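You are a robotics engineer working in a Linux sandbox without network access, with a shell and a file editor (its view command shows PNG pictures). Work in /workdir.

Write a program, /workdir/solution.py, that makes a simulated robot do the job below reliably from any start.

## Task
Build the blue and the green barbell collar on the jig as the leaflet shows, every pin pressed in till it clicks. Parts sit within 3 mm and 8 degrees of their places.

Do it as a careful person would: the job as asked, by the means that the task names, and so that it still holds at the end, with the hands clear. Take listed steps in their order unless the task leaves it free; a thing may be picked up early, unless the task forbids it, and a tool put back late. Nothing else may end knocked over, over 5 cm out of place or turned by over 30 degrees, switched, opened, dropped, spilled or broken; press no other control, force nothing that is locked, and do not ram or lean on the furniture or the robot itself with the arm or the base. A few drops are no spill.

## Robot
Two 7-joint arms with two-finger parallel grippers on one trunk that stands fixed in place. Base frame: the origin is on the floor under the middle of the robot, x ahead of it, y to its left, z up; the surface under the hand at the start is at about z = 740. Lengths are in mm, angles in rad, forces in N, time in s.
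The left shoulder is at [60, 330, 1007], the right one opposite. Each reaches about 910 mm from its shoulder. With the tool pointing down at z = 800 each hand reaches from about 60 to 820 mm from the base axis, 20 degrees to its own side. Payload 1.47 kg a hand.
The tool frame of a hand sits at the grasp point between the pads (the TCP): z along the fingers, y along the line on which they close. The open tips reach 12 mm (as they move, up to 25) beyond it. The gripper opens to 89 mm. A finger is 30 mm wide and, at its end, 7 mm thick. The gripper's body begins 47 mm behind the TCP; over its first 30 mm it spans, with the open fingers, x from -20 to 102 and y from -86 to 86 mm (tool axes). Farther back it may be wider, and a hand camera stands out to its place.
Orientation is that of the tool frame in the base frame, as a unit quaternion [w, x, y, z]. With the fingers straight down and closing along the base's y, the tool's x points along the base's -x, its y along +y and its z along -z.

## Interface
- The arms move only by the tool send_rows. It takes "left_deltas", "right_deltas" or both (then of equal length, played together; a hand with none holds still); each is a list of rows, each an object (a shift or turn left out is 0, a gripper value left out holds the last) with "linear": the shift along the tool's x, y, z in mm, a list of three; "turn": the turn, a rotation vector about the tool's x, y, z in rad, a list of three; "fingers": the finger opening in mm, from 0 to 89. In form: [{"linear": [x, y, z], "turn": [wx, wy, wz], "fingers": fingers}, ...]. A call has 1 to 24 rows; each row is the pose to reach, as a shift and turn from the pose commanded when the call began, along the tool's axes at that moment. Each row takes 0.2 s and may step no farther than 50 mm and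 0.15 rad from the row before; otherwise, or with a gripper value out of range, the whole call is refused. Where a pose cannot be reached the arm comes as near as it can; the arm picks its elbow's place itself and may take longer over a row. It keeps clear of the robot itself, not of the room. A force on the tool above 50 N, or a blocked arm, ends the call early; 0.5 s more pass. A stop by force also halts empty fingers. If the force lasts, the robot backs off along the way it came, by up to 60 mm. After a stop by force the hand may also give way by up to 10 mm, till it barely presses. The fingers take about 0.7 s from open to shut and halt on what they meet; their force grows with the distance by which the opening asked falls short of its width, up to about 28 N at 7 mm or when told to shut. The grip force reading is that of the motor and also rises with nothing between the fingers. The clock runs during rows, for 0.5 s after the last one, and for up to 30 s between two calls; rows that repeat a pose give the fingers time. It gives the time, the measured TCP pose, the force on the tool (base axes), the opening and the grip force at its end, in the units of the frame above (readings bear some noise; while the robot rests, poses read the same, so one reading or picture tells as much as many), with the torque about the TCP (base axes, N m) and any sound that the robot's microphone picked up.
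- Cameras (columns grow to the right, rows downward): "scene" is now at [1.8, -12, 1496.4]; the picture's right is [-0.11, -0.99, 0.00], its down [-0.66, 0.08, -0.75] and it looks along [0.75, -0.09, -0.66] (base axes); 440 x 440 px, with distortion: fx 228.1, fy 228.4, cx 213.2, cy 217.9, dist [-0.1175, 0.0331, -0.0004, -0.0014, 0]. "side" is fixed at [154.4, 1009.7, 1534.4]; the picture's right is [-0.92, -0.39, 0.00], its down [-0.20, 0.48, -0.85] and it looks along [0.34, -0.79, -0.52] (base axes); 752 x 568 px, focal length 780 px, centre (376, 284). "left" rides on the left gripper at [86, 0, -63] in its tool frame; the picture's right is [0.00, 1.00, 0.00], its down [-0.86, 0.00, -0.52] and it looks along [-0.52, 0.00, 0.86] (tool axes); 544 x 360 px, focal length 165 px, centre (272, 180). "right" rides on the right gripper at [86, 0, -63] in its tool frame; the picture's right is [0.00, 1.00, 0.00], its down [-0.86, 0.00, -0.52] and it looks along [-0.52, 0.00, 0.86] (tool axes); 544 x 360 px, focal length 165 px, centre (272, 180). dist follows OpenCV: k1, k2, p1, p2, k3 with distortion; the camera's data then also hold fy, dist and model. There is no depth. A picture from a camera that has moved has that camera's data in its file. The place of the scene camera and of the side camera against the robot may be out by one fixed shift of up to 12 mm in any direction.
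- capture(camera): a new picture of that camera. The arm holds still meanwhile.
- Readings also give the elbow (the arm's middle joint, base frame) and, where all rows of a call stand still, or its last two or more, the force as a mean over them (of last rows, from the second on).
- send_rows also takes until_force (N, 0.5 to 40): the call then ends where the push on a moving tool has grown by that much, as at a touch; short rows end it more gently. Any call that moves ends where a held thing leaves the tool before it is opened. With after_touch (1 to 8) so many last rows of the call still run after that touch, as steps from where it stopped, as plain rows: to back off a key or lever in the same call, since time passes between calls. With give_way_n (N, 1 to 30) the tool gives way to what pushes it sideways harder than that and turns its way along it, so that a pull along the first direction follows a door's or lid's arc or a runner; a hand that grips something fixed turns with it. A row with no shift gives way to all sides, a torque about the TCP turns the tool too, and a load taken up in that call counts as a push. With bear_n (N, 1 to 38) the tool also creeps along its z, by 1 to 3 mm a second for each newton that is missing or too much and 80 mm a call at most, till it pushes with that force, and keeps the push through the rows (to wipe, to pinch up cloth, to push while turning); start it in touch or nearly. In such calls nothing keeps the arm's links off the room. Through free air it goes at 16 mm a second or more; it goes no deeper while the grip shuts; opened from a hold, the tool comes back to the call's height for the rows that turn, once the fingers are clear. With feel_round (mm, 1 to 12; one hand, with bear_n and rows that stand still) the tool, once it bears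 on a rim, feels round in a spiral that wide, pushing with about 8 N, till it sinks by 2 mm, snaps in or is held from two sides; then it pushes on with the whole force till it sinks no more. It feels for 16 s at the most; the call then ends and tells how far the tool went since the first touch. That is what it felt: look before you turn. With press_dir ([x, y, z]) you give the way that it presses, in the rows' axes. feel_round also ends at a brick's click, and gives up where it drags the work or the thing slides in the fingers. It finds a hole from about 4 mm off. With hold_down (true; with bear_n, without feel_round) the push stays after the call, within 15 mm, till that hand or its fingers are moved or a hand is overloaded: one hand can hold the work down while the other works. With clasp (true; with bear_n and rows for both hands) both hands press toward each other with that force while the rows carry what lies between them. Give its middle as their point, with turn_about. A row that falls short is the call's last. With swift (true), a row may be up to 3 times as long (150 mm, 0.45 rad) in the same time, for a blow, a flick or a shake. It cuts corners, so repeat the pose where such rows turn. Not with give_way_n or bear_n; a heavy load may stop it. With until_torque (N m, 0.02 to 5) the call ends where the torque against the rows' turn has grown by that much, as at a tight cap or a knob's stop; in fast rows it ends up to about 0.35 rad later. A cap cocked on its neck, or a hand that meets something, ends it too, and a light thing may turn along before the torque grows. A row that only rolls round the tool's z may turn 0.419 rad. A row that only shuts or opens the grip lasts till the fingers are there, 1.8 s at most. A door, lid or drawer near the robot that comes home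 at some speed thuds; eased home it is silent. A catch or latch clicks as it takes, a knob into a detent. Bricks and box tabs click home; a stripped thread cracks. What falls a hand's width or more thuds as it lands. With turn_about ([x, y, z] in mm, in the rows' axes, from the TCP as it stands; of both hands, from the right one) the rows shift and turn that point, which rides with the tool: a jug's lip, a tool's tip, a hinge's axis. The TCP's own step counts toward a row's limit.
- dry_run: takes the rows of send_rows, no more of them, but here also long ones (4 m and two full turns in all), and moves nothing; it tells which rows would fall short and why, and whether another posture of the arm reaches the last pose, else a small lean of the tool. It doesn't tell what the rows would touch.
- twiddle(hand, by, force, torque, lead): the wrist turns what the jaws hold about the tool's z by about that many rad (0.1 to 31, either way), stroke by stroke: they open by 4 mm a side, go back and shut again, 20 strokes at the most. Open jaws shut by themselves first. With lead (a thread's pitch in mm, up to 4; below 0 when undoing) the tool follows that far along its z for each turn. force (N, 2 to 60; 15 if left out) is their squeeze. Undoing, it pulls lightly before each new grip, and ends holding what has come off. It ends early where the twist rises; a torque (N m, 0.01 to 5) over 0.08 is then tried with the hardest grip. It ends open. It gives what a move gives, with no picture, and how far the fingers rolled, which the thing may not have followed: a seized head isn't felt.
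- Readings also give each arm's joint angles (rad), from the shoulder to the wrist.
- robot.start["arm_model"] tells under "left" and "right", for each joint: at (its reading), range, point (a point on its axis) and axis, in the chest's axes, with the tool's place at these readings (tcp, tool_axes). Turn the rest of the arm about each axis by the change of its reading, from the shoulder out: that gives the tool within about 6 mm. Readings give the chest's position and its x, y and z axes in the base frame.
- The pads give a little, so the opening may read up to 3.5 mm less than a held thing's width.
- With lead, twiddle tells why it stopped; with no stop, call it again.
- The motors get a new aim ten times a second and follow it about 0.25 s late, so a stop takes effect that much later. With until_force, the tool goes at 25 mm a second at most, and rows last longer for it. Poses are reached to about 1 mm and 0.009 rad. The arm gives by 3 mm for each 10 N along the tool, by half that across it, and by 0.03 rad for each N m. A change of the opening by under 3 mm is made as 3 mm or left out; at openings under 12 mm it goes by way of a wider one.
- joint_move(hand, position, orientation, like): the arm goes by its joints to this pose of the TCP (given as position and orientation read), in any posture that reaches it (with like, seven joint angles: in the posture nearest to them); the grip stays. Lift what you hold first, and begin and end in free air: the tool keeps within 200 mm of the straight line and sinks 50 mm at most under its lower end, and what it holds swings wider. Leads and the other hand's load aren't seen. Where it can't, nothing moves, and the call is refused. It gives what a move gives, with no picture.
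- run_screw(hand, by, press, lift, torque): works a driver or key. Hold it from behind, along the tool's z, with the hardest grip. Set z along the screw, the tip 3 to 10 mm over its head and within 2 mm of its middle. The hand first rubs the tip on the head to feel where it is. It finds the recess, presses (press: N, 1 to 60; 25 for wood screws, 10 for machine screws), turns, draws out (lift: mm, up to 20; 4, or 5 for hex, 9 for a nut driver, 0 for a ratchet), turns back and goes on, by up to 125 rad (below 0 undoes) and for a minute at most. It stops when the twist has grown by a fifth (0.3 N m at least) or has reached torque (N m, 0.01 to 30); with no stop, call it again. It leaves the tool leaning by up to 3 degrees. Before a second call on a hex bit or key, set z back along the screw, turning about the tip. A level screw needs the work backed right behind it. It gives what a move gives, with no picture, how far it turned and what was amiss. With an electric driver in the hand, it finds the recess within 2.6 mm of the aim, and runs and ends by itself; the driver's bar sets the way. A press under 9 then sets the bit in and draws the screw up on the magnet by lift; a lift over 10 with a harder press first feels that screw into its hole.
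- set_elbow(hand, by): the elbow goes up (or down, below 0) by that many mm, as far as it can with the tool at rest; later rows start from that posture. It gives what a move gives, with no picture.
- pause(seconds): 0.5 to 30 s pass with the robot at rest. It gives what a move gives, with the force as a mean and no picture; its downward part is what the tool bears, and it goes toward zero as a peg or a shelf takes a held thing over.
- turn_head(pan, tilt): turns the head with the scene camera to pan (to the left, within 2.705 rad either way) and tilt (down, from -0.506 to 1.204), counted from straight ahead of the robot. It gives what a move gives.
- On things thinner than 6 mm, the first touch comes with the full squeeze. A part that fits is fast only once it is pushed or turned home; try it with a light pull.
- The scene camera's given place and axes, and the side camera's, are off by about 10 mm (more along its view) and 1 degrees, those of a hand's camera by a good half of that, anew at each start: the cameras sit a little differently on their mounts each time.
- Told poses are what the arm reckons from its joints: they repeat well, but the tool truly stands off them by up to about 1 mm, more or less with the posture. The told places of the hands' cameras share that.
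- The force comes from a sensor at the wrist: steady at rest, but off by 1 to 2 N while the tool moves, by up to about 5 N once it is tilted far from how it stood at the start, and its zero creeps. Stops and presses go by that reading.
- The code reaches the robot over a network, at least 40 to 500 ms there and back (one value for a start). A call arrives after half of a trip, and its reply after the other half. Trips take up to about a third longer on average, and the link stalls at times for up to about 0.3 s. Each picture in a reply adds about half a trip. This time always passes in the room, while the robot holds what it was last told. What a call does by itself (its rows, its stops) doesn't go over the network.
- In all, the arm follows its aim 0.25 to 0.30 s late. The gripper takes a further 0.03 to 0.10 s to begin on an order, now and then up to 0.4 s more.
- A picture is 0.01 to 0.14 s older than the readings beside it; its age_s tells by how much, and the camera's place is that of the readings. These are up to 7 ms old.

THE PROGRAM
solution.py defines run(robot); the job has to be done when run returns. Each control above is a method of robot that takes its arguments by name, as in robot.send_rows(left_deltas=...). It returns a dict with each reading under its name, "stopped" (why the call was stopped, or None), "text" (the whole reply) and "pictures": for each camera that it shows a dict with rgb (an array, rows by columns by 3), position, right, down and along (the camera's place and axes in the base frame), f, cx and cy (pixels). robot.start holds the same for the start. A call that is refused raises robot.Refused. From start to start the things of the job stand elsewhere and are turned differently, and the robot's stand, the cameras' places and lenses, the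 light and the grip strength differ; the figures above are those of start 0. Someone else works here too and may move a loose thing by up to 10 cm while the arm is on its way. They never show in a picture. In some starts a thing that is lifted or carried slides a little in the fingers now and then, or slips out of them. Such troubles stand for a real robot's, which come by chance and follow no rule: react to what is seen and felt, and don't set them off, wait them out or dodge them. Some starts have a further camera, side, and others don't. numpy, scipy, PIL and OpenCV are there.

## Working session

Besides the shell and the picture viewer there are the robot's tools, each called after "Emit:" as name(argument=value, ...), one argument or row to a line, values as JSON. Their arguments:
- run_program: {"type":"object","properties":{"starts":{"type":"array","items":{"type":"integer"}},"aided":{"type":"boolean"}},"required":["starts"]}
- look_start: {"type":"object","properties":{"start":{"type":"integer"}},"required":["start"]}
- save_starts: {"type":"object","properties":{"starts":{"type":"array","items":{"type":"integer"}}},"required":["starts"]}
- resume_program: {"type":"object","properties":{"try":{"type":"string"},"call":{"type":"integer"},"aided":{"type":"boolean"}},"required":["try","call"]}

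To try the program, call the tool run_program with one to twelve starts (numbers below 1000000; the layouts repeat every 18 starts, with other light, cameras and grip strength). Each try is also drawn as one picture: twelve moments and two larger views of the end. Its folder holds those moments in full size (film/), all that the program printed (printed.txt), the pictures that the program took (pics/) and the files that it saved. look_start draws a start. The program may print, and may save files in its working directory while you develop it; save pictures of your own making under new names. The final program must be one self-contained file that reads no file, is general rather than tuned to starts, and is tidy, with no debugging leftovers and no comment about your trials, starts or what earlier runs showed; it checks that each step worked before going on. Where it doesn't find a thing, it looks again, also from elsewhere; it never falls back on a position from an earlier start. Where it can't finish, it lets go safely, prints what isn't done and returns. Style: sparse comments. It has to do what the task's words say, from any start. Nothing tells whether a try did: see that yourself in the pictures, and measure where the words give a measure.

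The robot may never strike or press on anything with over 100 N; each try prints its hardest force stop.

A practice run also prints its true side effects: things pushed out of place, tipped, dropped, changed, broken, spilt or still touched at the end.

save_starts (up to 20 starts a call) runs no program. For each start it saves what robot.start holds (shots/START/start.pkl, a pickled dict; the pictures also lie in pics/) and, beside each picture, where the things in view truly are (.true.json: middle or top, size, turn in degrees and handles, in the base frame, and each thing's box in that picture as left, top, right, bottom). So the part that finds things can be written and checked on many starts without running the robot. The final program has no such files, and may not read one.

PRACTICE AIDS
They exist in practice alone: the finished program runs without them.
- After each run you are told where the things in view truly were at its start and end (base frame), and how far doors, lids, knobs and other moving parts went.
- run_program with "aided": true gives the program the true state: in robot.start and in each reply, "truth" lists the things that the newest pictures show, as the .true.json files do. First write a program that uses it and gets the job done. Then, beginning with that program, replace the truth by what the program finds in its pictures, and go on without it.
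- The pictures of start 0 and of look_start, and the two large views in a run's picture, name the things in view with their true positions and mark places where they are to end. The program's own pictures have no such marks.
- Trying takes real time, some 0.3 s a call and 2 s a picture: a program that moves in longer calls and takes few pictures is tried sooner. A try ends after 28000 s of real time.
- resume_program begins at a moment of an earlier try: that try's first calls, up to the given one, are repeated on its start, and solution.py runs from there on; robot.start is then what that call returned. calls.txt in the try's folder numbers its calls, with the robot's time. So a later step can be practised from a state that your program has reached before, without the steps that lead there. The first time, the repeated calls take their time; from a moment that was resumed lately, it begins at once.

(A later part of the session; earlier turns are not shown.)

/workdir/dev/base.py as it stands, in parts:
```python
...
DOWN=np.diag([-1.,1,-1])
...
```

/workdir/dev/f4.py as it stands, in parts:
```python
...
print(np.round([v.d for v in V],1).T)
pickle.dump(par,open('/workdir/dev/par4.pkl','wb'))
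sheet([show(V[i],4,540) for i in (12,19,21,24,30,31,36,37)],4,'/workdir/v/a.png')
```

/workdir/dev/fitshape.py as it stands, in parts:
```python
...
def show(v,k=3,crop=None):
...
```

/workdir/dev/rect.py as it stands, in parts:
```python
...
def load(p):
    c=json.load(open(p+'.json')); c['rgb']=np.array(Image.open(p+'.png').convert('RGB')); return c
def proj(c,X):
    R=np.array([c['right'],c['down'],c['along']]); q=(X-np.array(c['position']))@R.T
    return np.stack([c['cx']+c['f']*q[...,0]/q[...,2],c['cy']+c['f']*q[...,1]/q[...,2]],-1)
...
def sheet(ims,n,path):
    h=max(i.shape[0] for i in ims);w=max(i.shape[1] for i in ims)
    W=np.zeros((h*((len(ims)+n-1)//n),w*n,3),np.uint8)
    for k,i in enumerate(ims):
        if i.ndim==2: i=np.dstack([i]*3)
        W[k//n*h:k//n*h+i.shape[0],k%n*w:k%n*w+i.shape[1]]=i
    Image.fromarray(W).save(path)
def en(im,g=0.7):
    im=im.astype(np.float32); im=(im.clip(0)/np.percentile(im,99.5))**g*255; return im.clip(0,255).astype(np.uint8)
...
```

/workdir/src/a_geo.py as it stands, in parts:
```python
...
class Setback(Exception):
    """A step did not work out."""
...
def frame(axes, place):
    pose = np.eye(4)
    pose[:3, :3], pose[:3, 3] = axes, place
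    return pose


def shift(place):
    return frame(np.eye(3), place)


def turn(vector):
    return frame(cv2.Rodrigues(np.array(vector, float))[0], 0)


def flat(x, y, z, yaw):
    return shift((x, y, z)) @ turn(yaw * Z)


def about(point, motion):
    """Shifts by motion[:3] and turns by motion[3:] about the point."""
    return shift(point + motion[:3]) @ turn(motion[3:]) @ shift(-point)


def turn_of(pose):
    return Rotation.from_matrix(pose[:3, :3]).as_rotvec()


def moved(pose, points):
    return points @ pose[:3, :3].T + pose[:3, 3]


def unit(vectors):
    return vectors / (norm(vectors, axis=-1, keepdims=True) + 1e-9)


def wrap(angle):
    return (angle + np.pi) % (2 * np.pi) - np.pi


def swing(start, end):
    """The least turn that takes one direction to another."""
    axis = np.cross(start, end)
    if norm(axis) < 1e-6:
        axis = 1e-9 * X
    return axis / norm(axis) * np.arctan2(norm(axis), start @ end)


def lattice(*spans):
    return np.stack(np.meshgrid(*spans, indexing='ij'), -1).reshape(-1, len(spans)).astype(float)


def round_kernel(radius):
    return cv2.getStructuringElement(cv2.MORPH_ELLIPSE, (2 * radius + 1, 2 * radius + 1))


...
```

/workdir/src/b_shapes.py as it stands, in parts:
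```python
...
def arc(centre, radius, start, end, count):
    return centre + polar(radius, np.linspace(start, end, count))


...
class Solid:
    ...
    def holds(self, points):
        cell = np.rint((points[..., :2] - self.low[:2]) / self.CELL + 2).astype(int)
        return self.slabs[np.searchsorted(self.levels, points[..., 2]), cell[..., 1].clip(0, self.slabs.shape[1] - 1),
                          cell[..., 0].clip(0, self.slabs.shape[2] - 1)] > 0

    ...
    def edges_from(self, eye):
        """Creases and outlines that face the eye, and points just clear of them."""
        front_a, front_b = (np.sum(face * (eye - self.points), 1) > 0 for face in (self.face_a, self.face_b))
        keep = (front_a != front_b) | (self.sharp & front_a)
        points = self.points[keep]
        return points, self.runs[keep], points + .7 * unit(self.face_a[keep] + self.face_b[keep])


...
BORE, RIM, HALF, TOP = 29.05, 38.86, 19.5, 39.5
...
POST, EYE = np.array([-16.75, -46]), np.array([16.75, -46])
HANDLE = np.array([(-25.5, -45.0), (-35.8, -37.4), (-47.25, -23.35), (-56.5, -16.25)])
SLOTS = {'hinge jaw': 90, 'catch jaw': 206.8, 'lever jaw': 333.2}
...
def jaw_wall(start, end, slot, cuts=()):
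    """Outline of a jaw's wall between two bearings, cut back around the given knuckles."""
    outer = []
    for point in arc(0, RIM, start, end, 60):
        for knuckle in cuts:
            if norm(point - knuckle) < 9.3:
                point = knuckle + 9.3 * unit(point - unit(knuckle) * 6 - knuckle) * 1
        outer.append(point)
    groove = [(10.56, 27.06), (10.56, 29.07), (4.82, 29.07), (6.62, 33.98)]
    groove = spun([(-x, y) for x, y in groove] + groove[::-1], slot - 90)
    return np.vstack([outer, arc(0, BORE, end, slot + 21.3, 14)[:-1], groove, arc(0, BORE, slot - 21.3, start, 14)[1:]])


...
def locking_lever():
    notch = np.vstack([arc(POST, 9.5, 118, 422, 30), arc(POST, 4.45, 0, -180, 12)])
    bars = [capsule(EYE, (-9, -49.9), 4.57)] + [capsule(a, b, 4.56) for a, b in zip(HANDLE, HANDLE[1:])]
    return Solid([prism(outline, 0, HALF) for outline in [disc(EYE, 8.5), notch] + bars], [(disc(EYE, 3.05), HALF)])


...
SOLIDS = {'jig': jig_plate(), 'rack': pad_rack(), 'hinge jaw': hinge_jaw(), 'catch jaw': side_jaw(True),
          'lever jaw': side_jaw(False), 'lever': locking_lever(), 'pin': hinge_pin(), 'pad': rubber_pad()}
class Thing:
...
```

```bash
cd /workdir/src && python - <<'E'
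s=open('b_shapes.py').read()
a=s.index("    outer = []\n"); b=s.index("    groove = [(10.56")
s=s[:a]+'''    rays = arc(0, 1, start, end, 100)
    outer = np.full(len(rays), RIM)
    for knuckle in cuts:
        depth = (rays @ knuckle) ** 2 - knuckle @ knuckle + 9.3 ** 2
        outer = np.where(depth > 0, np.minimum(outer, rays @ knuckle - np.sqrt(abs(depth))), outer)
'''+s[b:]
s=s.replace("return np.vstack([outer, arc(0, BORE, end, slot + 21.3, 14)[:-1], groove, arc(0, BORE, slot - 21.3, start, 14)[1:]])",
"return np.vstack([rays * outer[:, None], arc(0, BORE, end, slot + 21.3, 14)[:-1], groove,\n                      arc(0, BORE, slot - 21.3, start, 14)[1:]])")
s=s.replace("(-25.5, -45.0)","(-26.3, -44.4)").replace("(-9, -49.9)","(-8, -49.7)")
open('b_shapes.py','w').write(s)
E
cat > c_vision.py <<'E'


# ---------------------------------------------------------------- pictures

CAMERA = frame(np.array([(0, 1, 0), (-.85586, 0, -.51721), (-.51721, 0, .85586)]).T, (86.15, 0, -62.7))
FINGER_PROFILE = ([(-.6, 1), (8.5, 1), (8.5, -19), (-.6, -19)], [(-.6, -17), (15, -17), (19, -41), (-.6, -41)],
                  [(2, -38), (22, -36), (40, -58), (42, -75), (2, -55)])
RAY = np.r_[0:10:.7, 10:130:1.6]


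def fingertip(gap):
    """How far the fingertips reach beyond the TCP."""
    return np.sqrt(55 ** 2 - (35.465 - (89 - gap) / 2) ** 2) - 29.84


class View:
    """A picture from a hand camera. 'slip' corrects the place that the arm reckoned."""

    def __init__(self, arm, picture, gap):
        left, _, right = np.linalg.svd(np.array([picture[axis] for axis in ('right', 'down', 'along')]).T)
        self.told = frame(left @ right, picture['position']) @ inv(CAMERA)
        self.arm, self.gap, self.slip = arm, gap, np.zeros(3)
        self.focal, self.centre = picture['f'], np.array([picture['cx'], picture['cy']]) - .5
        self.image = cv2.GaussianBlur(np.float32(picture['rgb']), (0, 0), .6)
        self.size = np.array(self.image.shape[1::-1])
        self.maps = {}

    @property
    def tool(self):
        return shift(self.slip) @ self.told

    @property
    def camera(self):
        return self.tool @ self.arm.mount

    def pixels(self, points):
        return self.centre + self.focal * points[..., :2] / np.maximum(points[..., 2:], 1)

    def project(self, points):
        return self.pixels(moved(inv(self.camera), points))

    def shows(self, pixels, border=2):
        return ((pixels > border) & (pixels < self.size - 1 - border)).all(-1)

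    def gripper_mask(self):
        mask, tip, half = np.zeros(self.image.shape[:2], np.uint8), fingertip(self.gap), self.gap / 2
        blocks = [lattice((-38, 39), (-55, 55), (-69, -75))]
        for side in (-1, 1):
            links = [[(half + y, tip + z) for y, z in outline] for outline in FINGER_PROFILE]
            links.append([(half + 2, tip - 42), (half + 40, tip - 58), (48, -88), (10, -76)])
            blocks += [np.array([(x, side * y, z) for x in (-wide, wide) for y, z in link])
                       for link, wide in zip(links, (17, 17, 20, 21))]
        for block in blocks:
            outline = self.pixels(moved(inv(self.arm.mount), block)).clip(-3000, 3000)
            cv2.fillConvexPoly(mask, cv2.convexHull(np.int32(np.round(outline))), 1)
        return mask

    def edges(self, thing, others, border):
        """The thing's edge points (in its own frame) that the camera can see, and their directions."""
        camera = self.camera
        points, runs, clear = thing.solid.edges_from(moved(inv(thing.pose), camera[:3, 3]))
        clear = moved(thing.pose, clear)
        pixels = self.project(moved(thing.pose, points))
        keep = np.nonzero(self.shows(pixels, border))[0]
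        covered = self.gripper_mask()[tuple(np.int32(np.round(pixels[keep, ::-1])).T)] > 0
        keep = keep[~covered | (moved(inv(self.tool), clear[keep])[:, 0] > 18)]
        for other in [thing] + [other for other in others if other is not thing]:
            start, towards = clear[keep], unit(camera[:3, 3] - clear[keep])
            along = np.sum((other.middle - start) * towards, 1).clip(0, RAY[-1])
            near = norm(start + towards * along[:, None] - other.middle, axis=1) < other.solid.radius
            rays = start[near, None] + towards[near, None] * RAY[:, None]
            near[near] = other.solid.holds(moved(inv(other.pose), rays)).any(1)
            keep = keep[~near]
        return points[keep], runs[keep]

    def find_steps(self, pixels, normals, reach):
        """How far along each normal the picture has an edge, and a weight for its contrast."""
        way = np.arange(-reach - 1, reach + 1.01, .5)
        line = pixels[:, None] + normals[:, None] * way[:, None]
        aside = .7 * normals[:, None, ::-1] * (1, -1)
        profile = sum(cv2.remap(self.image, np.float32(line + s * aside), None, cv2.INTER_CUBIC) for s in (-1, 1)) / 2
        slope = norm(profile[:, 2:] - profile[:, :-2], axis=2)
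        before, here, after, way = slope[:, :-2], slope[:, 1:-1], slope[:, 2:], way[2:-2]
        score = np.where((here > before) & (here >= after), here ** .6 * np.exp(-(way / reach) ** 2), 0)
        best = np.arange(len(score)), score.argmax(1)
        before, here, after = before[best], here[best], after[best]
        offset = way[best[1]] + .25 * (before - after) / np.minimum(before - 2 * here + after, -1e-6)
        found = (score[best] > 0) & (here > 2)
        return np.where(found, offset, reach), np.where(found, np.minimum(here / 12, 1), 0)

    def material(self, colour):
        """For each pixel, from 0 to 1, how much it looks like that material."""
        if not self.maps:
            pixels = self.image[self.gripper_mask() == 0][::7]
            light = pixels.mean(1)
            grey = pixels[(np.ptp(pixels, axis=1) < .4 * light) & (light >= np.percentile(light, 60))]
            white = np.median(grey if len(grey) > 100 else pixels, 0) + 1
            red, green, blue = cv2.split(np.float32(self.image / white))

            def over(a, b, low, high):
                return (((a - b) / (a + b + .06) - low) / (high - low)).clip(0, 1)
            self.maps = {'blue': over(blue, red, .12, .26) * over(blue, green, .03, .1),
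                         'green': over(green, np.maximum(red, blue), .06, .16),
                         'red': over(red, green, .2, .34) * over(blue, green, -.3, -.2),
                         'wood': over(green, blue, .1, .2) * over(red, green, .03, .08) * over(green, red, -.3, -.22),
                         'dark': over(1, np.maximum(np.maximum(red, green), blue), .1, .22),
                         'black': over(1, np.maximum(np.maximum(red, green), blue), .3, .42)}
        return self.maps[colour]

    def ground(self, image, centre, half, cell):
        """Resamples an image onto a level square (rows along x, columns along y); also tells which cells show."""
        steps = np.arange(-int(half / cell), int(half / cell) + 1) * cell
        pixels = self.project(centre + lattice(steps, steps, [0])).reshape(len(steps), -1, 2)
        pixels = np.float32(pixels.clip(-9, 9999))
        known = cv2.remap(1 - self.gripper_mask(), pixels, None, cv2.INTER_NEAREST)
        return cv2.remap(image, pixels, None, cv2.INTER_LINEAR), known


def adjust(put, spread, pairs, scene, reaches):
    """Fits the numbers that put() applies, with their expected spread, so that each (view, thing) pair's
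    edges lie on the picture's. Returns the share of edge points that agree, and their count."""
    numbers, prior = np.zeros(len(spread)), np.array(spread, float) ** -2
    share = count = 0
    for reach in reaches:
        put(numbers)
        found = []
        for view, thing in pairs:
            points, runs = view.edges(thing, scene, reach + 3)
            if len(points) > 3:
                pixels = view.project(moved(thing.pose, points))
                normals = unit(view.project(moved(thing.pose, points + .1 * runs)) - pixels)[:, ::-1] * (1, -1)
                found.append((view, thing, points, pixels, normals) + view.find_steps(pixels, normals, reach))
        if not found:
            return 0, 0
        offsets, weights = (np.concatenate([item[k] for item in found]) for k in (5, 6))
        slopes = np.zeros((len(offsets), len(numbers)))
        for k, probe in enumerate(np.eye(len(numbers)) * 1e-4):
            put(numbers + probe)
            slopes[:, k] = np.concatenate([np.sum((view.project(moved(thing.pose, points)) - pixels) * normals, 1)
                                           for view, thing, points, pixels, normals, _, _ in found]) / 1e-4
        step = 0 * numbers
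        for width in np.array([3, 3, 2, 1, 1, 1]) * max(.3, .15 * reach):
            weighted = slopes.T * weights / (1 + ((offsets - slopes @ step) / width) ** 2)
            step = np.linalg.solve(weighted @ slopes + np.diag(prior), weighted @ offsets - prior * numbers)
        numbers += step
        share, count = np.mean((abs(offsets - slopes @ step) < .7) & (weights > 0)), len(offsets)
    put(numbers)
    return share, count


def fit_pose(thing, views, scene, reaches, spread=(20, 20, 1e-3, 1e-5, 1e-5, .5)):
    """Moves the thing onto its edges in the views; by default it stays level at its height."""
    start, middle = thing.pose, thing.middle

    def put(motion):
        thing.pose = about(middle, motion) @ start
    return adjust(put, spread, [(view, thing) for view in views], scene, reaches)


def shadow(eye, points, centre, cell, size=None):
    """The cells of a level square round the centre that the points cover as seen from the eye."""
    spots = eye + (points - eye) * ((eye[2] - centre[2]) / np.maximum(eye[2] - points[:, 2], 20))[:, None]
    cells = np.int32(np.round((spots - centre)[:, :2] / cell))
    size = size or abs(cells).max() + 5
    mask = np.zeros((2 * size + 1, 2 * size + 1), np.uint8)
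    mask[tuple((cells[(abs(cells) <= size).all(1)] + size).T)] = 1
    return cv2.morphologyEx(mask, cv2.MORPH_CLOSE, round_kernel(1))


def match_outline(view, colour, solid, stances, centre, leeway, cell=2.0):
    """Slides the solid's outline, in each stance, over the material near the centre: (score, pose), best first."""
    eye, results = view.camera[:3, 3], []
    half = leeway + 2.2 * solid.radius + 6 * cell
    grounds = {}
    for stance in stances:
        middle = moved(stance, solid.middle)
        spot = np.r_[centre[:2], round(middle[2])]
        if spot[2] not in grounds:
            likeness, known = view.ground(view.material(colour), spot, half, cell)
            grounds[spot[2]] = np.float32((2 * likeness - 1) * known)
        ground, pose = grounds[spot[2]], shift((spot - middle) * (1, 1, 0)) @ stance
        mid, slack = len(ground) // 2, int(leeway / cell)
        inside = shadow(eye, moved(pose, solid.skin), spot, cell)
        if len(inside) // 2 + slack > mid:
            inside = shadow(eye, moved(pose, solid.skin), spot, cell, mid - slack)
        around = cv2.dilate(inside, round_kernel(3)) - inside
        stencil = np.float32(inside / inside.sum() - around / max(around.sum(), 1)) / 2
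        window = slice(mid - slack - len(inside) // 2, mid + slack + len(inside) // 2 + 1)
        scores = cv2.matchTemplate(ground[window, window], stencil, cv2.TM_CCORR)
        best = np.array(np.unravel_index(scores.argmax(), scores.shape))
        results.append((scores.max(), shift(np.r_[(best - slack) * cell, 0]) @ pose))
    return sorted(results, key=lambda result: -result[0])
E
cat > d_arm.py <<'E'


# ---------------------------------------------------------------- arms

def stance_of(pose):
    """Splits a tool pose into its place, its lean from straight down and its yaw."""
    lean = swing(-Z, pose[:3, 2])
    upright = turn(-lean) @ pose @ DOWN
    return np.r_[pose[:3, 3], lean[:2], np.arctan2(upright[1, 0], upright[0, 0])]


def pose_of(stance):
    return shift(stance[:3]) @ turn((stance[3], stance[4], 0)) @ turn(stance[5] * Z) @ DOWN


def steps_between(start, end, stride=45):
    """Stances from after the start to the end, no farther apart than a row may step."""
    way = end - start
    count = int(max(norm(way[:3]) / stride, (norm(way[3:5]) + abs(way[5])) / .14)) + 1
    return [start + way * k / count for k in range(1, count + 1)]


def row(start, pose):
    step = inv(start) @ pose
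    return {'linear': step[:3, 3].tolist(), 'turn': turn_of(step).tolist()}


class Link:
    """The robot and its latest readings."""

    def __init__(self, robot):
        self.robot, self.readings = robot, robot.start

    def call(self, control, **arguments):
        try:
            self.readings = getattr(self.robot, control)(**arguments)
        except self.robot.Refused as refusal:
            raise Setback(f'{control} was refused: {refusal}') from None
        return self.readings


class Arm:
    def __init__(self, link, side):
        self.link, self.side, self.sign = link, side, 1 if side == 'left' else -1
        start = link.robot.start
        self.shoulder = (np.array(start['chest position'])
                         + np.array(start['arm_model'][side]['point'][1]) @ np.array(start['chest axes']))
        self.mount, self.bias = CAMERA, np.zeros(3)

    def read(self, name):
        return np.array(self.link.readings[f'{self.side}_{name}'], float)

    @property
    def gap(self):
        return float(self.read('finger_gap'))

    @property
    def pose(self):
        w, x, y, z = self.read('orientation')
        return frame(Rotation.from_quat((x, y, z, w)).as_matrix(), self.read('position') + self.bias)

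    def wrist(self, pose):
        """Roughly where the sixth joint lies and how far the seventh is turned, with the elbow up."""
        back = pose[:3, 3] - 247 * pose[:3, 2]
        out = unit((back - self.shoulder) * (1, 1, 0))
        line = back - 70 * out - self.shoulder
        slope = np.arctan2(line[2], line @ out) - np.arccos(np.clip((norm(line) ** 2 + 34600) / (702 * norm(line)), -1, 1))
        towards = -out * np.cos(slope - .45) * 0 - (out * np.cos(slope + .45) + Z * np.sin(slope + .45))
        towards = unit(towards - pose[:3, 2] * (towards @ pose[:3, 2]))
        roll = np.arctan2(towards @ pose[:3, 1], towards @ pose[:3, 0])
        return back + 76 * towards, wrap(self.sign * roll - np.pi)

    def strain(self, pose):
        """A cost that grows near the ends of the arm's reach and of the wrist's turn."""
        joint, roll = self.wrist(pose)
        stretch = norm(joint - self.shoulder)
        if not 230 < stretch < 643 or abs(roll) > 2.95:
            return np.inf
        return max(0, stretch - 610) / 25 + max(0, 300 - stretch) / 40 + 2 * max(0, abs(roll) - 2.4)

    def wound(self, start, roll, pose):
        """The pose as a stance, with the yaw that keeps the wrist within its turn on the way there."""
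        end = stance_of(pose)
        end[5] = start[5] + wrap(end[5] - start[5])
        for share in np.linspace(0, 1, 7):
            roll += wrap(self.wrist(pose_of(start + (end - start) * share))[1] - roll)
        end[5] += self.sign * (wrap(roll) - roll)
        return end

    def stances(self, poses):
        """The present stance and those of the poses."""
        chain, roll = [stance_of(self.pose)], self.read('joint angles')[6]
        for pose in poses:
            chain.append(self.wound(chain[-1], roll, pose))
            roll = self.wrist(pose)[1]
        return chain

    def run(self, chain, fingers=None, rest=0, stride=45, **options):
        """Moves through a chain of stances. Returns why it was stopped, if it was."""
        poses = [pose_of(step) for a, b in zip(chain, chain[1:]) for step in steps_between(a, b, stride)]
        poses += poses[-1:] * rest
        aim, grip = pose_of(chain[0]), {} if fingers is None else {'fingers': float(np.clip(fingers, 0, 89))}
        while poses:
            batch, poses = poses[:22], poses[22:]
            rows = {f'{self.side}_deltas': [{**row(aim, pose), **grip} for pose in batch]}
            stopped = self.link.call('send_rows', **rows, **options)['stopped']
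            if stopped:
                return stopped
            aim = batch[-1]
            if norm(self.pose[:3, 3] - aim[:3, 3]) > 25:
                return 'the arm fell short'
        return None

    def move(self, pose, fingers=None, rest=0, stride=45):
        stopped = self.run(self.stances([pose]), fingers, rest, stride)
        if stopped:
            raise Setback(stopped)

    def look(self):
        picture = self.link.robot.capture(camera=self.side)['pictures'][self.side]
        view = View(self, picture, self.gap)
        self.trust(view)
        return view

    def trust(self, view):
        """Takes the place of a fresh view as the tool's true one."""
        self.bias = view.tool[:3, 3] - self.read('position')
E
cat > /workdir/dev/lib.py <<'E'
# offline access to the program's parts
import sys,pickle,glob,time,os
sys.path.insert(0,'/workdir/dev')
from rect import sheet,en
for _f in sorted(glob.glob('/workdir/src/[a-z]_*.py')): exec(compile(open(_f).read(),_f,'exec'))
np.set_printoptions(suppress=True,linewidth=200,precision=2)
class FakeRobot:
    def __init__(s,start): s.start=start
def start_of(n): return pickle.load(open(f'/workdir/shots/{n}/start.pkl','rb'))
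def truth_of(n):
    import json
    out={}
    for f in glob.glob(f'/workdir/shots/{n}/pics/*.true.json'):
        for t in json.load(open(f))['things']: out[(t['name'],tuple(t['centre']))]=t
    return list(out.values())
def overlay(v,things,k=3,crop=None,mask=False,scene=None,at=None):
    im=cv2.resize(en(v.image),None,fx=k,fy=k,interpolation=cv2.INTER_CUBIC); al=[]
    if mask:
        for c in cv2.findContours(cv2.resize(v.gripper_mask(),None,fx=k,fy=k,interpolation=cv2.INTER_NEAREST),cv2.RETR_LIST,cv2.CHAIN_APPROX_NONE)[0]: cv2.polylines(im,[c],True,(0,255,255),1)
    for t in things:
        P,T=v.edges(t,things if scene is None else scene,2)
        if len(P)==0: continue
        uv=v.project(moved(t.pose,P)); n=unit(v.project(moved(t.pose,P+.1*T))-uv)[:,::-1]*(1,-1); d,w=v.find_steps(uv,n,2)
        for p,dd,ww in zip(uv,d,w):
            a=(p+.5)*k-.5; al.append(a)
            cv2.circle(im,tuple(np.round(a*8).astype(int)),7,(255,255,0) if ww>0 and abs(dd)<.7 else (255,0,0),-1,cv2.LINE_AA,3)
    if crop:
        c=(np.mean(al,0) if at is None and al else v.project(np.array(at if at is not None else things[0].middle,float))*k).astype(int); x=int(np.clip(c[0]-crop//2,0,im.shape[1]-crop)); y=int(np.clip(c[1]-crop//2,0,im.shape[0]-crop)); im=im[y:y+crop,x:x+crop]
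    return im
E
cd /workdir; cat > /tmp/a.py <<'E'
import time;t0=time.time()
exec(open('/workdir/dev/lib.py').read())
print(time.time()-t0,{k:(len(s.skin),len(s.points),s.middle) for k,s in SOLIDS.items()})
ims=[]
for n in range(18):
    st=start_of(n); L=Link(FakeRobot(st)); out=[]
    for h in ('left','right'):
        a=Arm(L,h); v=View(a,st['pictures'][h],a.gap); t0=time.time()
        j=match_outline(v,'dark',SOLIDS['jig'],[flat(0,0,748,rad(d-90)) for d in range(-21,22,3)],np.array([600,-50]),250,4)[0]
        r=match_outline(v,'wood',SOLIDS['rack'],[flat(0,0,740,rad(d-90)) for d in range(-21,22,3)],np.array([420,-50]),250,4)[0]
        out+=[f'{j[0]:.2f}',j[1][:2,3].round(),round(np.degrees(turn_of(j[1])[2])),f'{r[0]:.2f}',r[1][:2,3].round(),'|']
        if n in (2,7,11): ims.append(overlay(v,[Thing('jig','',j[1]),Thing('rack','',r[1])],1,mask=True)); ims.append(np.uint8(np.dstack([v.material('red')+.5*v.material('wood'),v.material('green')+.5*v.material('wood'),v.material('blue')]).clip(0,1)*255)); ims.append(np.uint8(v.material('dark')*255))
    p=[t['centre'] for t in truth_of(n) if t['name']=='rubber pad']
    print(n,*out,np.mean(p,0),round(time.time()-t0,2), [ (round(Arm(L,h).wrist(Arm(L,h).pose)[1],2),st[h+'_joint angles'][6]) for h in ('left','right')])
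sheet(ims,3,'/workdir/v/a.png')
E
python /tmp/a.py
```

```text
0.6910474300384521 {'jig': (23000, 1392, array([-0.  , -6.61, -1.62])), 'rack': (26374, 676, array([ 0.  , 31.29, 12.81])), 'hinge jaw': (6167, 3180, array([-0.02, 26.92, 16.94])), 'catch jaw': (6546, 3196, array([-24.6 , -16.21,  19.58])), 'lever jaw': (6374, 2885, array([ 24.73, -15.56,  19.34])), 'lever': (4352, 1201, array([-16.96, -39.68,   9.75])), 'pin': (1628, 1111, array([ 0.02,  0.02, -3.02])), 'pad': (3068, 314, array([-0.02,  0.33, 20.  ]))}
0 0.67 [671.  -6.] -90 0.30 [485. -10.] | 0.61 [679.  -2.] -90 0.20 [ 165. -238.] | [487.  -3. 760.] 0.09 [(np.float64(-2.73), -2.667), (np.float64(-2.72), -2.442)]
1 0.47 [ 659. -106.] -93 0.33 [ 501. -106.] | 0.62 [ 667. -114.] -87 0.20 [205. -74.] | [ 487. -103.  760.] 0.08 [(np.float64(-2.62), -2.621), (np.float64(-3.01), -2.473)]
2 0.58 [627.  58.] -90 0.41 [441.  58.] | 0.58 [623.  42.] -90 0.20 [ 181. -142.] | [437.  47. 760.] 0.1 [(np.float64(-2.99), -2.443), (np.float64(-2.72), -2.557)]
3 0.58 [575.  -6.] -90 0.27 [389.  -8.] | 0.48 [579.  -2.] -90 0.20 [ 161. -114.] | [387.  -3. 760.] 0.09 [(np.float64(-2.83), -2.468), (np.float64(-2.77), -2.424)]
4 0.50 [531. -62.] -90 0.32 [381. -62.] | 0.48 [571. -54.] -90 0.19 [157. -22.] | [387. -53. 760.] 0.08 [(np.float64(-2.63), -2.63), (np.float64(-2.78), -2.417)]
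5 0.47 [ 635. -106.] -93 0.33 [ 441. -106.] | 0.46 [ 631. -106.] -90 0.19 [ 165. -142.] | [ 437. -103.  760.] 0.08 [(np.float64(-2.61), -2.611), (np.float64(3.14), 2.71)]
6 0.47 [ 599. -114.] -90 0.37 [ 385. -110.] | 0.45 [ 583. -103.] -96 0.19 [149. -22.] | [ 387. -103.  760.] 0.09 [(np.float64(-2.7), -2.656), (np.float64(-2.81), -2.416)]
7 0.54 [675.  -6.] -90 0.20 [489.  -8.] | 0.62 [675.  -2.] -90 0.20 [ 333. -270.] | [487.  -3. 760.] 0.1 [(np.float64(-2.82), -2.723), (np.float64(-2.96), -2.478)]
8 0.41 [ 575. -106.] -93 0.39 [ 385. -110.] | 0.50 [ 575. -102.] -90 0.21 [ 381. -102.] | [ 387. -103.  760.] 0.08 [(np.float64(-2.6), -2.604), (np.float64(-2.77), -2.433)]
9 0.46 [483. -26.] -90 0.29 [481. -14.] | 0.43 [651.   6.] -90 0.20 [ 169. -130.] | [487.  -3. 760.] 0.08 [(np.float64(-2.7), -2.658), (np.float64(-2.72), -2.44)]
10 0.58 [579. -98.] -90 0.43 [ 393. -102.] | 0.61 [ 571. -106.] -90 0.15 [ 141. -204.] | [ 387. -103.  760.] 0.09 [(np.float64(-2.64), -2.637), (np.float64(-2.88), -2.423)]
11 0.60 [571.  50.] -90 0.33 [389.  54.] | 0.58 [575.  42.] -90 0.18 [389.  48.] | [387.  47. 760.] 0.12 [(np.float64(-2.89), -2.672), (np.float64(-2.45), -2.443)]
12 0.66 [571.  54.] -90 0.23 [385.  52.] | 0.60 [571.  46.] -90 0.09 [389.  44.] | [387.  47. 760.] 0.09 [(np.float64(-3.03), -2.8), (np.float64(-2.48), -2.464)]
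13 0.65 [ 523. -162.] -90 0.26 [ 337. -168.] | 0.66 [ 527. -158.] -90 0.20 [ 197. -218.] | [ 337. -153.  760.] 0.09 [(np.float64(-2.44), -2.426), (np.float64(3.0), 2.738)]
14 0.45 [527.  38.] -90 0.31 [381.  50.] | 0.47 [543.  46.] -90 0.20 [ 193. -170.] | [387.  47. 760.] 0.09 [(np.float64(3.06), 2.717), (np.float64(-2.61), -2.616)]
15 0.63 [587.   2.] -90 0.29 [397.   0.] | 0.50 [579.  10.] -90 0.20 [165. -58.] | [387.  -3. 760.] 0.09 [(np.float64(-2.57), -2.421), (np.float64(-2.75), -2.429)]
16 0.47 [543.  -2.] -90 0.44 [389.  -6.] | 0.46 [571.  -2.] -90 0.20 [193. -98.] | [387.  -3. 760.] 0.09 [(np.float64(-2.63), -2.63), (np.float64(-2.96), -2.445)]
17 0.54 [527. -54.] -90 0.28 [337. -60.] | 0.53 [519. -46.] -90 0.19 [ 141. -254.] | [337. -53. 760.] 0.09 [(np.float64(-2.55), -2.417), (np.float64(-2.84), -2.417)]
```

View /workdir/v/a.png

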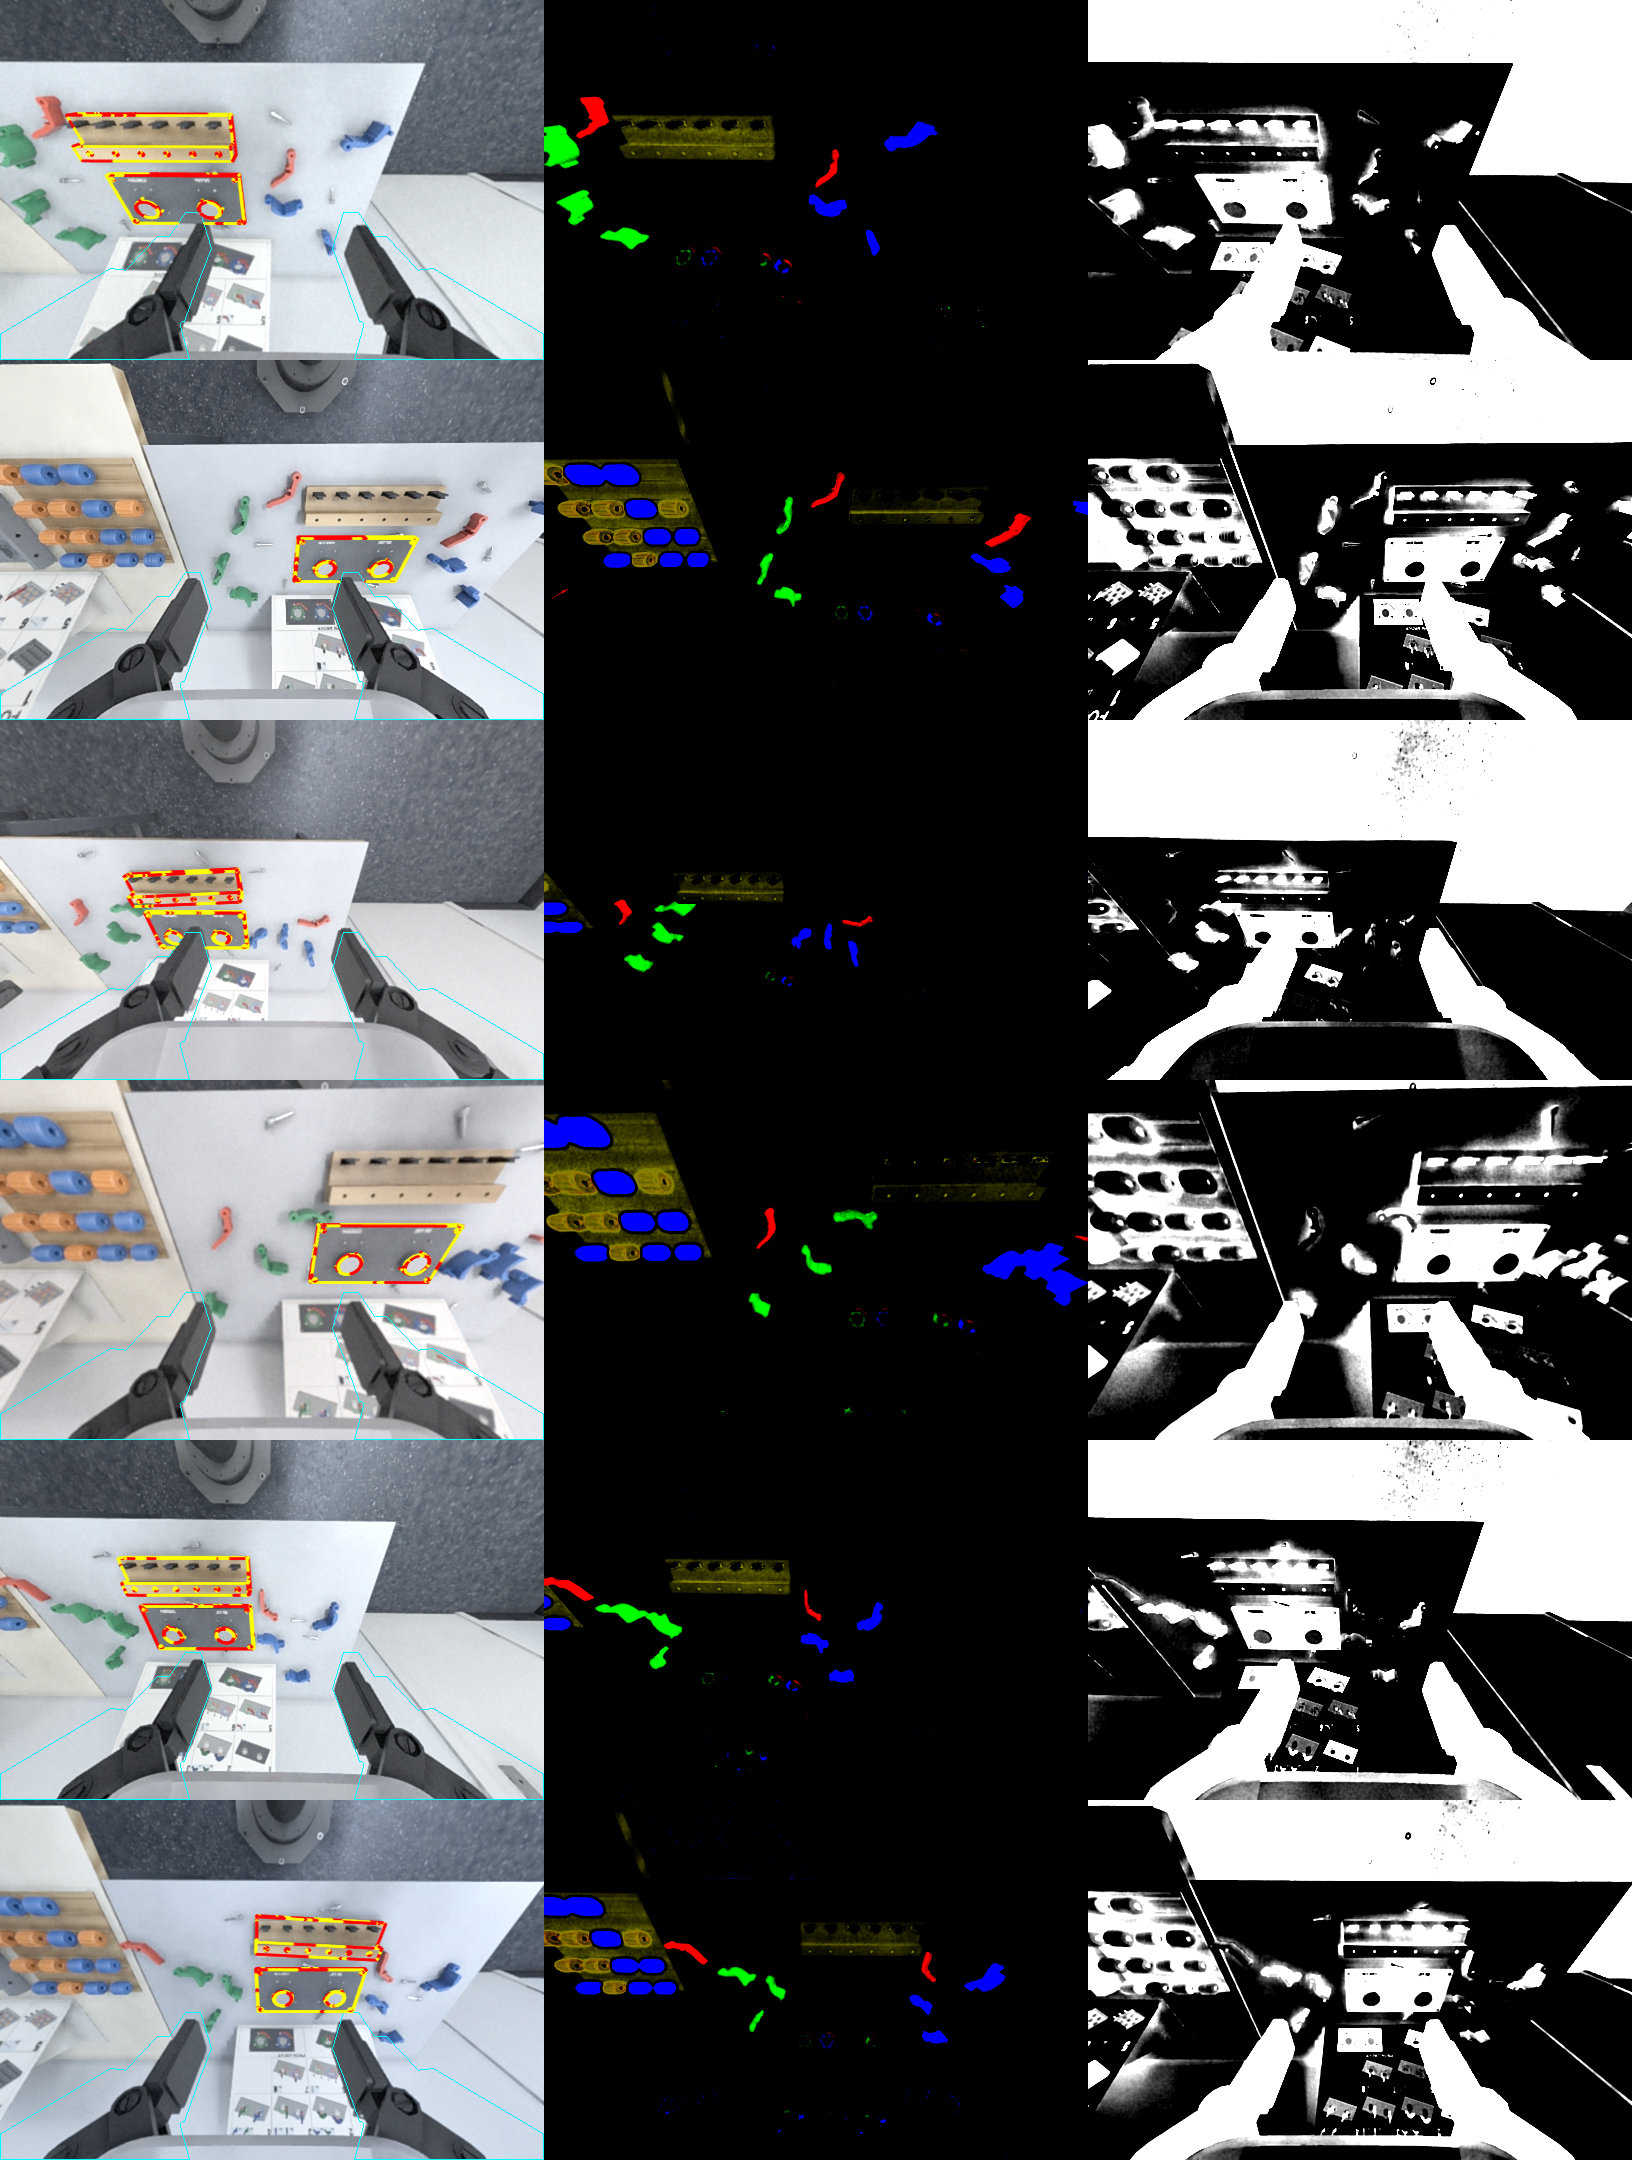

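```bash
cd /workdir/src && python - <<'E'
s=open('c_vision.py').read()
s=s.replace("(-69, -75))]","(-47, -75))]")
a=s.index("            self.maps = {'blue'"); b=s.index("        return self.maps[colour]")
s=s[:a]+'''            self.maps = {'blue': over(blue, red, .12, .26) * over(blue, green, .03, .1),
                         'green': over(green, np.maximum(red, blue), .06, .16),
                         'red': over(red, green, .2, .34) * over(blue, green, -.3, -.2),
                         'wood': over(red, blue, .08, .18) * over(green, blue, .02, .07) * over(green, red, -.3, -.22)}
            plain, bright = 1 - sum(self.maps.values()).clip(0, 1), np.maximum(np.maximum(red, green), blue)
            self.maps.update(dark=plain * over(1, bright, .05, .2), black=plain * over(1, bright, .3, .42))
'''+s[b:]
open('c_vision.py','w').write(s)
s=open('d_arm.py').read()
s=s.replace("-out * np.cos(slope - .45) * 0 - (out * np.cos(slope + .45) + Z * np.sin(slope + .45))","-out * np.cos(slope + .45) - Z * np.sin(slope + .45)")
open('d_arm.py','w').write(s)
E
cd /workdir; python /tmp/a.py | cut -c1-140
```

```text
0.3994300365447998 {'jig': (23000, 1392, array([-0.  , -6.61, -1.62])), 'rack': (26374, 676, array([ 0.  , 31.29, 12.81])), 'hinge jaw': (61
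0 0.59 [663.  -6.] -93 0.83 [485.  -6.] | 0.49 [679.  -2.] -90 0.78 [489.   2.] | [487.  -3. 760.] 0.09 [(np.float64(-2.73), -2.667), (np.fl
1 0.50 [ 655. -106.] -93 0.73 [ 501. -106.] | 0.53 [ 667. -114.] -87 0.80 [ 485. -110.] | [ 487. -103.  760.] 0.09 [(np.float64(-2.62), -2.6
2 0.50 [627.  58.] -90 0.85 [441.  58.] | 0.53 [602.  39.] -78 0.82 [437.  46.] | [437.  47. 760.] 0.11 [(np.float64(-2.99), -2.443), (np.fl
3 0.50 [575.  -6.] -90 0.83 [389.  -6.] | 0.44 [ 799. -142.] -90 0.83 [389.  -2.] | [387.  -3. 760.] 0.1 [(np.float64(-2.83), -2.468), (np.f
4 0.49 [531. -58.] -90 0.88 [377. -62.] | 0.47 [535. -54.] -90 0.78 [389. -48.] | [387. -53. 760.] 0.09 [(np.float64(-2.63), -2.63), (np.flo
5 0.48 [ 599. -106.] -90 0.86 [ 441. -106.] | 0.50 [ 599. -106.] -87 0.82 [ 441. -106.] | [ 437. -103.  760.] 0.09 [(np.float64(-2.61), -2.6
6 0.42 [ 599. -114.] -90 0.93 [ 385. -110.] | 0.42 [527. -98.] -93 0.82 [ 381. -102.] | [ 387. -103.  760.] 0.09 [(np.float64(-2.7), -2.656)
7 0.50 [671.  -6.] -93 0.83 [489.  -6.] | 0.53 [675.  -2.] -87 0.81 [489.  -2.] | [487.  -3. 760.] 0.11 [(np.float64(-2.82), -2.723), (np.fl
8 0.39 [535. -78.] -90 0.89 [ 385. -110.] | 0.45 [527. -98.] -93 0.86 [ 381. -102.] | [ 387. -103.  760.] 0.09 [(np.float64(-2.6), -2.604), 
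9 0.41 [662.   4.] -108 0.67 [481.  -8.] | 0.41 [687.   6.] -90 0.72 [489.   2.] | [487.  -3. 760.] 0.08 [(np.float64(-2.7), -2.658), (np.fl
10 0.50 [579. -98.] -90 0.89 [ 397. -102.] | 0.53 [ 571. -106.] -90 0.72 [ 385. -110.] | [ 387. -103.  760.] 0.08 [(np.float64(-2.64), -2.63
11 0.48 [575.  50.] -90 0.81 [389.  54.] | 0.47 [543.  42.] -87 0.82 [389.  46.] | [387.  47. 760.] 0.11 [(np.float64(-2.89), -2.672), (np.f
12 0.58 [571.  54.] -90 0.78 [385.  54.] | 0.49 [539.  46.] -87 0.78 [389.  46.] | [387.  47. 760.] 0.08 [(np.float64(-3.03), -2.8), (np.flo
13 0.47 [ 483. -162.] -90 0.83 [ 333. -166.] | 0.50 [ 527. -158.] -90 0.73 [ 341. -158.] | [ 337. -153.  760.] 0.08 [(np.float64(-2.44), -2.
14 0.42 [527.  38.] -90 0.80 [381.  38.] | 0.42 [539.  46.] -90 0.85 [393.  50.] | [387.  47. 760.] 0.08 [(np.float64(3.06), 2.717), (np.flo
15 0.52 [591.   2.] -90 0.85 [397.   2.] | 0.43 [579.  10.] -90 0.83 [385.   2.] | [387.  -3. 760.] 0.08 [(np.float64(-2.57), -2.421), (np.f
16 0.47 [543.  -2.] -90 0.83 [389.  -6.] | 0.45 [531.  -6.] -87 0.89 [389.  -2.] | [387.  -3. 760.] 0.08 [(np.float64(-2.63), -2.63), (np.fl
17 0.45 [491. -54.] -90 0.83 [337. -58.] | 0.41 [475. -58.] -87 0.78 [329. -48.] | [337. -53. 760.] 0.08 [(np.float64(-2.55), -2.417), (np.f
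```

```bash
cd /workdir/src && python - <<'E'
s=open('c_vision.py').read()
a=s.index("def shadow(")
s=s[:a]+'''def cast(eye, points, spot, cell):
    """Where the rays from the eye through the points meet the spot's level, in cells from the spot."""
    hits = eye + (points - eye) * ((eye[2] - spot[2]) / np.maximum(eye[2] - points[:, 2], 20))[:, None]
    return (hits - spot)[:, :2] / cell


def scatter(cells, values, size):
    grid = np.zeros((2 * size + 1, 2 * size + 1) + values.shape[1:], np.float32)
    keep = (abs(cells) < size).all(1)
    np.add.at(grid, tuple(np.int32(np.round(cells[keep] + size)).T), values[keep])
    return grid


def doubled(vectors):
    """Directions with their angle doubled, so that opposite ones agree."""
    x, y = np.moveaxis(unit(vectors), -1, 0)
    return np.stack([x * x - y * y, 2 * x * y], -1)


class OutlineCue:
    """Matches a shape's outline with the patches of one material."""

    def __init__(self, colour):
        self.colour = colour

    def ground(self, view, spot, half, cell):
        likeness, known = view.ground(view.material(self.colour), spot, half, cell)
        return np.float32((2 * likeness - 1) * known)

    def stencil(self, eye, solid, pose, spot, cell, limit):
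        cells = cast(eye, moved(pose, solid.skin), spot, cell)
        size = min(limit, int(abs(cells).max()) + 5)
        inside = np.zeros((2 * size + 1, 2 * size + 1), np.uint8)
        inside[tuple(np.int32(np.round(cells.clip(-size, size) + size)).T)] = 1
        inside = cv2.morphologyEx(inside, cv2.MORPH_CLOSE, round_kernel(1))
        around = cv2.dilate(inside, round_kernel(3)) - inside
        return np.float32(inside / inside.sum() - around / max(around.sum(), 1)) / 2


class EdgeCue:
    """Matches the directions of a shape's edges with those in the picture."""

    def ground(self, view, spot, half, cell):
        light, known = view.ground(np.log(view.image.mean(2) + 10), spot, half, cell)
        slope = np.dstack([cv2.Sobel(light, -1, 0, 1), cv2.Sobel(light, -1, 1, 0)]) / 8
        weight = np.tanh(norm(slope, axis=2) / .03) ** 2 * cv2.erode(known, round_kernel(2))
        return cv2.GaussianBlur(np.float32(doubled(slope) * weight[..., None]), (0, 0), .7)

    def stencil(self, eye, solid, pose, spot, cell, limit):
        points, runs, _ = solid.edges_from(moved(inv(pose), eye))
        cells = cast(eye, moved(pose, points), spot, cell)
        ways = cast(eye, moved(pose, points + .1 * runs), spot, cell) - cells
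        return scatter(cells, -doubled(ways) / len(cells), min(limit, int(abs(cells).max()) + 2))


def match(view, cue, solid, stances, centre, leeway, cell=2.0):
    """Slides the solid in each stance over the ground near the centre: (score, pose), the best first."""
    eye, results, grounds = view.camera[:3, 3], [], {}
    slack, limit = int(leeway / cell), int(2 * solid.radius / cell) + 6
    for stance in stances:
        middle = moved(stance, solid.middle)
        spot = np.r_[centre[:2], round(middle[2])]
        if spot[2] not in grounds:
            grounds[spot[2]] = cue.ground(view, spot, (slack + limit + .5) * cell, cell)
        pose = shift((spot - middle) * (1, 1, 0)) @ stance
        stencil = cue.stencil(eye, solid, pose, spot, cell, limit)
        window = slice(limit - len(stencil) // 2, 2 * slack + limit + len(stencil) // 2 + 1)
        scores = cv2.matchTemplate(grounds[spot[2]][window, window], stencil, cv2.TM_CCORR)
        best = np.array(np.unravel_index(scores.argmax(), scores.shape))
        results.append((float(scores.max()), shift(np.r_[(best - slack) * cell, 0]) @ pose))
    return sorted(results, key=lambda result: -result[0])
'''
s=s.replace("self.maps.update(dark=plain * over(1, bright, .05, .2), black=plain * over(1, bright, .3, .42))","self.maps['black'] = plain * over(1, bright, .3, .42)")
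open('c_vision.py','w').write(s)
E
cd /workdir; cat > /tmp/a.py <<'E'
exec(open('/workdir/dev/lib.py').read())
for n in range(18):
    st=start_of(n); L=Link(FakeRobot(st)); out=[]
    for h in ('left','right'):
        a=Arm(L,h); v=View(a,st['pictures'][h],a.gap); t0=time.time()
        j=match(v,EdgeCue(),SOLIDS['jig'],[flat(0,0,748,rad(d-90)) for d in range(-21,22,3)],np.array([600,-50]),250,4)[0]
        r=match(v,OutlineCue('wood'),SOLIDS['rack'],[flat(0,0,740,rad(d-90)) for d in range(-21,22,3)],np.array([420,-50]),250,4)[0]
        out+=[f'{j[0]:.2f}',(j[1][:2,3]-r[1][:2,3]).round(),round(np.degrees(turn_of(j[1])[2])),f'{r[0]:.2f}',r[1][:2,3].round(),round(v.focal),'|']
    print(n,*out,round(time.time()-t0,2))
E
python /tmp/a.py
```

```text
0 0.63 [186.   4.] -90 0.83 [485.  -6.] 165 | 0.64 [186.  -4.] -90 0.78 [489.   2.] 165 | 0.1
1 0.63 [190.  -4.] -90 0.73 [ 501. -106.] 165 | 0.65 [186.  -0.] -90 0.80 [ 485. -110.] 165 | 0.11
2 0.66 [186.   4.] -90 0.85 [441.  58.] 165 | 0.67 [186.   4.] -90 0.82 [437.  46.] 165 | 0.1
3 0.73 [186.   4.] -90 0.83 [389.  -6.] 165 | 0.73 [186.   4.] -90 0.83 [389.  -2.] 165 | 0.1
4 0.76 [190.   4.] -90 0.88 [377. -62.] 165 | 0.74 [182.  -2.] -90 0.78 [389. -48.] 165 | 0.1
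5 0.69 [190.  -0.] -90 0.86 [ 441. -106.] 165 | 0.63 [190.  -0.] -90 0.82 [ 441. -106.] 165 | 0.1
6 0.75 [190.  -0.] -90 0.93 [ 385. -110.] 165 | 0.77 [190.  -0.] -90 0.82 [ 381. -102.] 165 | 0.1
7 0.59 [186.   4.] -90 0.83 [489.  -6.] 165 | 0.67 [186.   4.] -90 0.81 [489.  -2.] 165 | 0.1
8 0.74 [186.  -0.] -90 0.89 [ 385. -110.] 165 | 0.75 [190.  -0.] -90 0.86 [ 381. -102.] 165 | 0.11
9 0.49 [194.   2.] -90 0.67 [481.  -8.] 165 | 0.50 [194.   4.] -90 0.72 [489.   2.] 165 | 0.11
10 0.70 [182.   4.] -90 0.89 [ 397. -102.] 165 | 0.75 [186.   4.] -90 0.72 [ 385. -110.] 165 | 0.11
11 0.67 [186.  -0.] -90 0.81 [389.  54.] 165 | 0.71 [186.  -0.] -90 0.82 [389.  46.] 165 | 0.12
12 0.72 [186.   4.] -90 0.78 [385.  54.] 165 | 0.72 [186.   4.] -90 0.78 [389.  46.] 165 | 0.11
13 0.73 [190.   4.] -90 0.83 [ 333. -166.] 165 | 0.73 [182.  -0.] -90 0.73 [ 341. -158.] 165 | 0.11
14 0.69 [186.   4.] -90 0.80 [381.  38.] 165 | 0.66 [186.  -0.] -90 0.85 [393.  50.] 165 | 0.12
15 0.76 [190.   4.] -90 0.85 [397.   2.] 165 | 0.72 [190.   8.] -90 0.83 [385.   2.] 165 | 0.1
16 0.70 [190.   8.] -90 0.83 [389.  -6.] 165 | 0.72 [186.  -0.] -90 0.89 [389.  -2.] 165 | 0.11
17 0.77 [186.   4.] -90 0.83 [337. -58.] 165 | 0.69 [186.   2.] -90 0.78 [329. -48.] 165 | 0.12
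```

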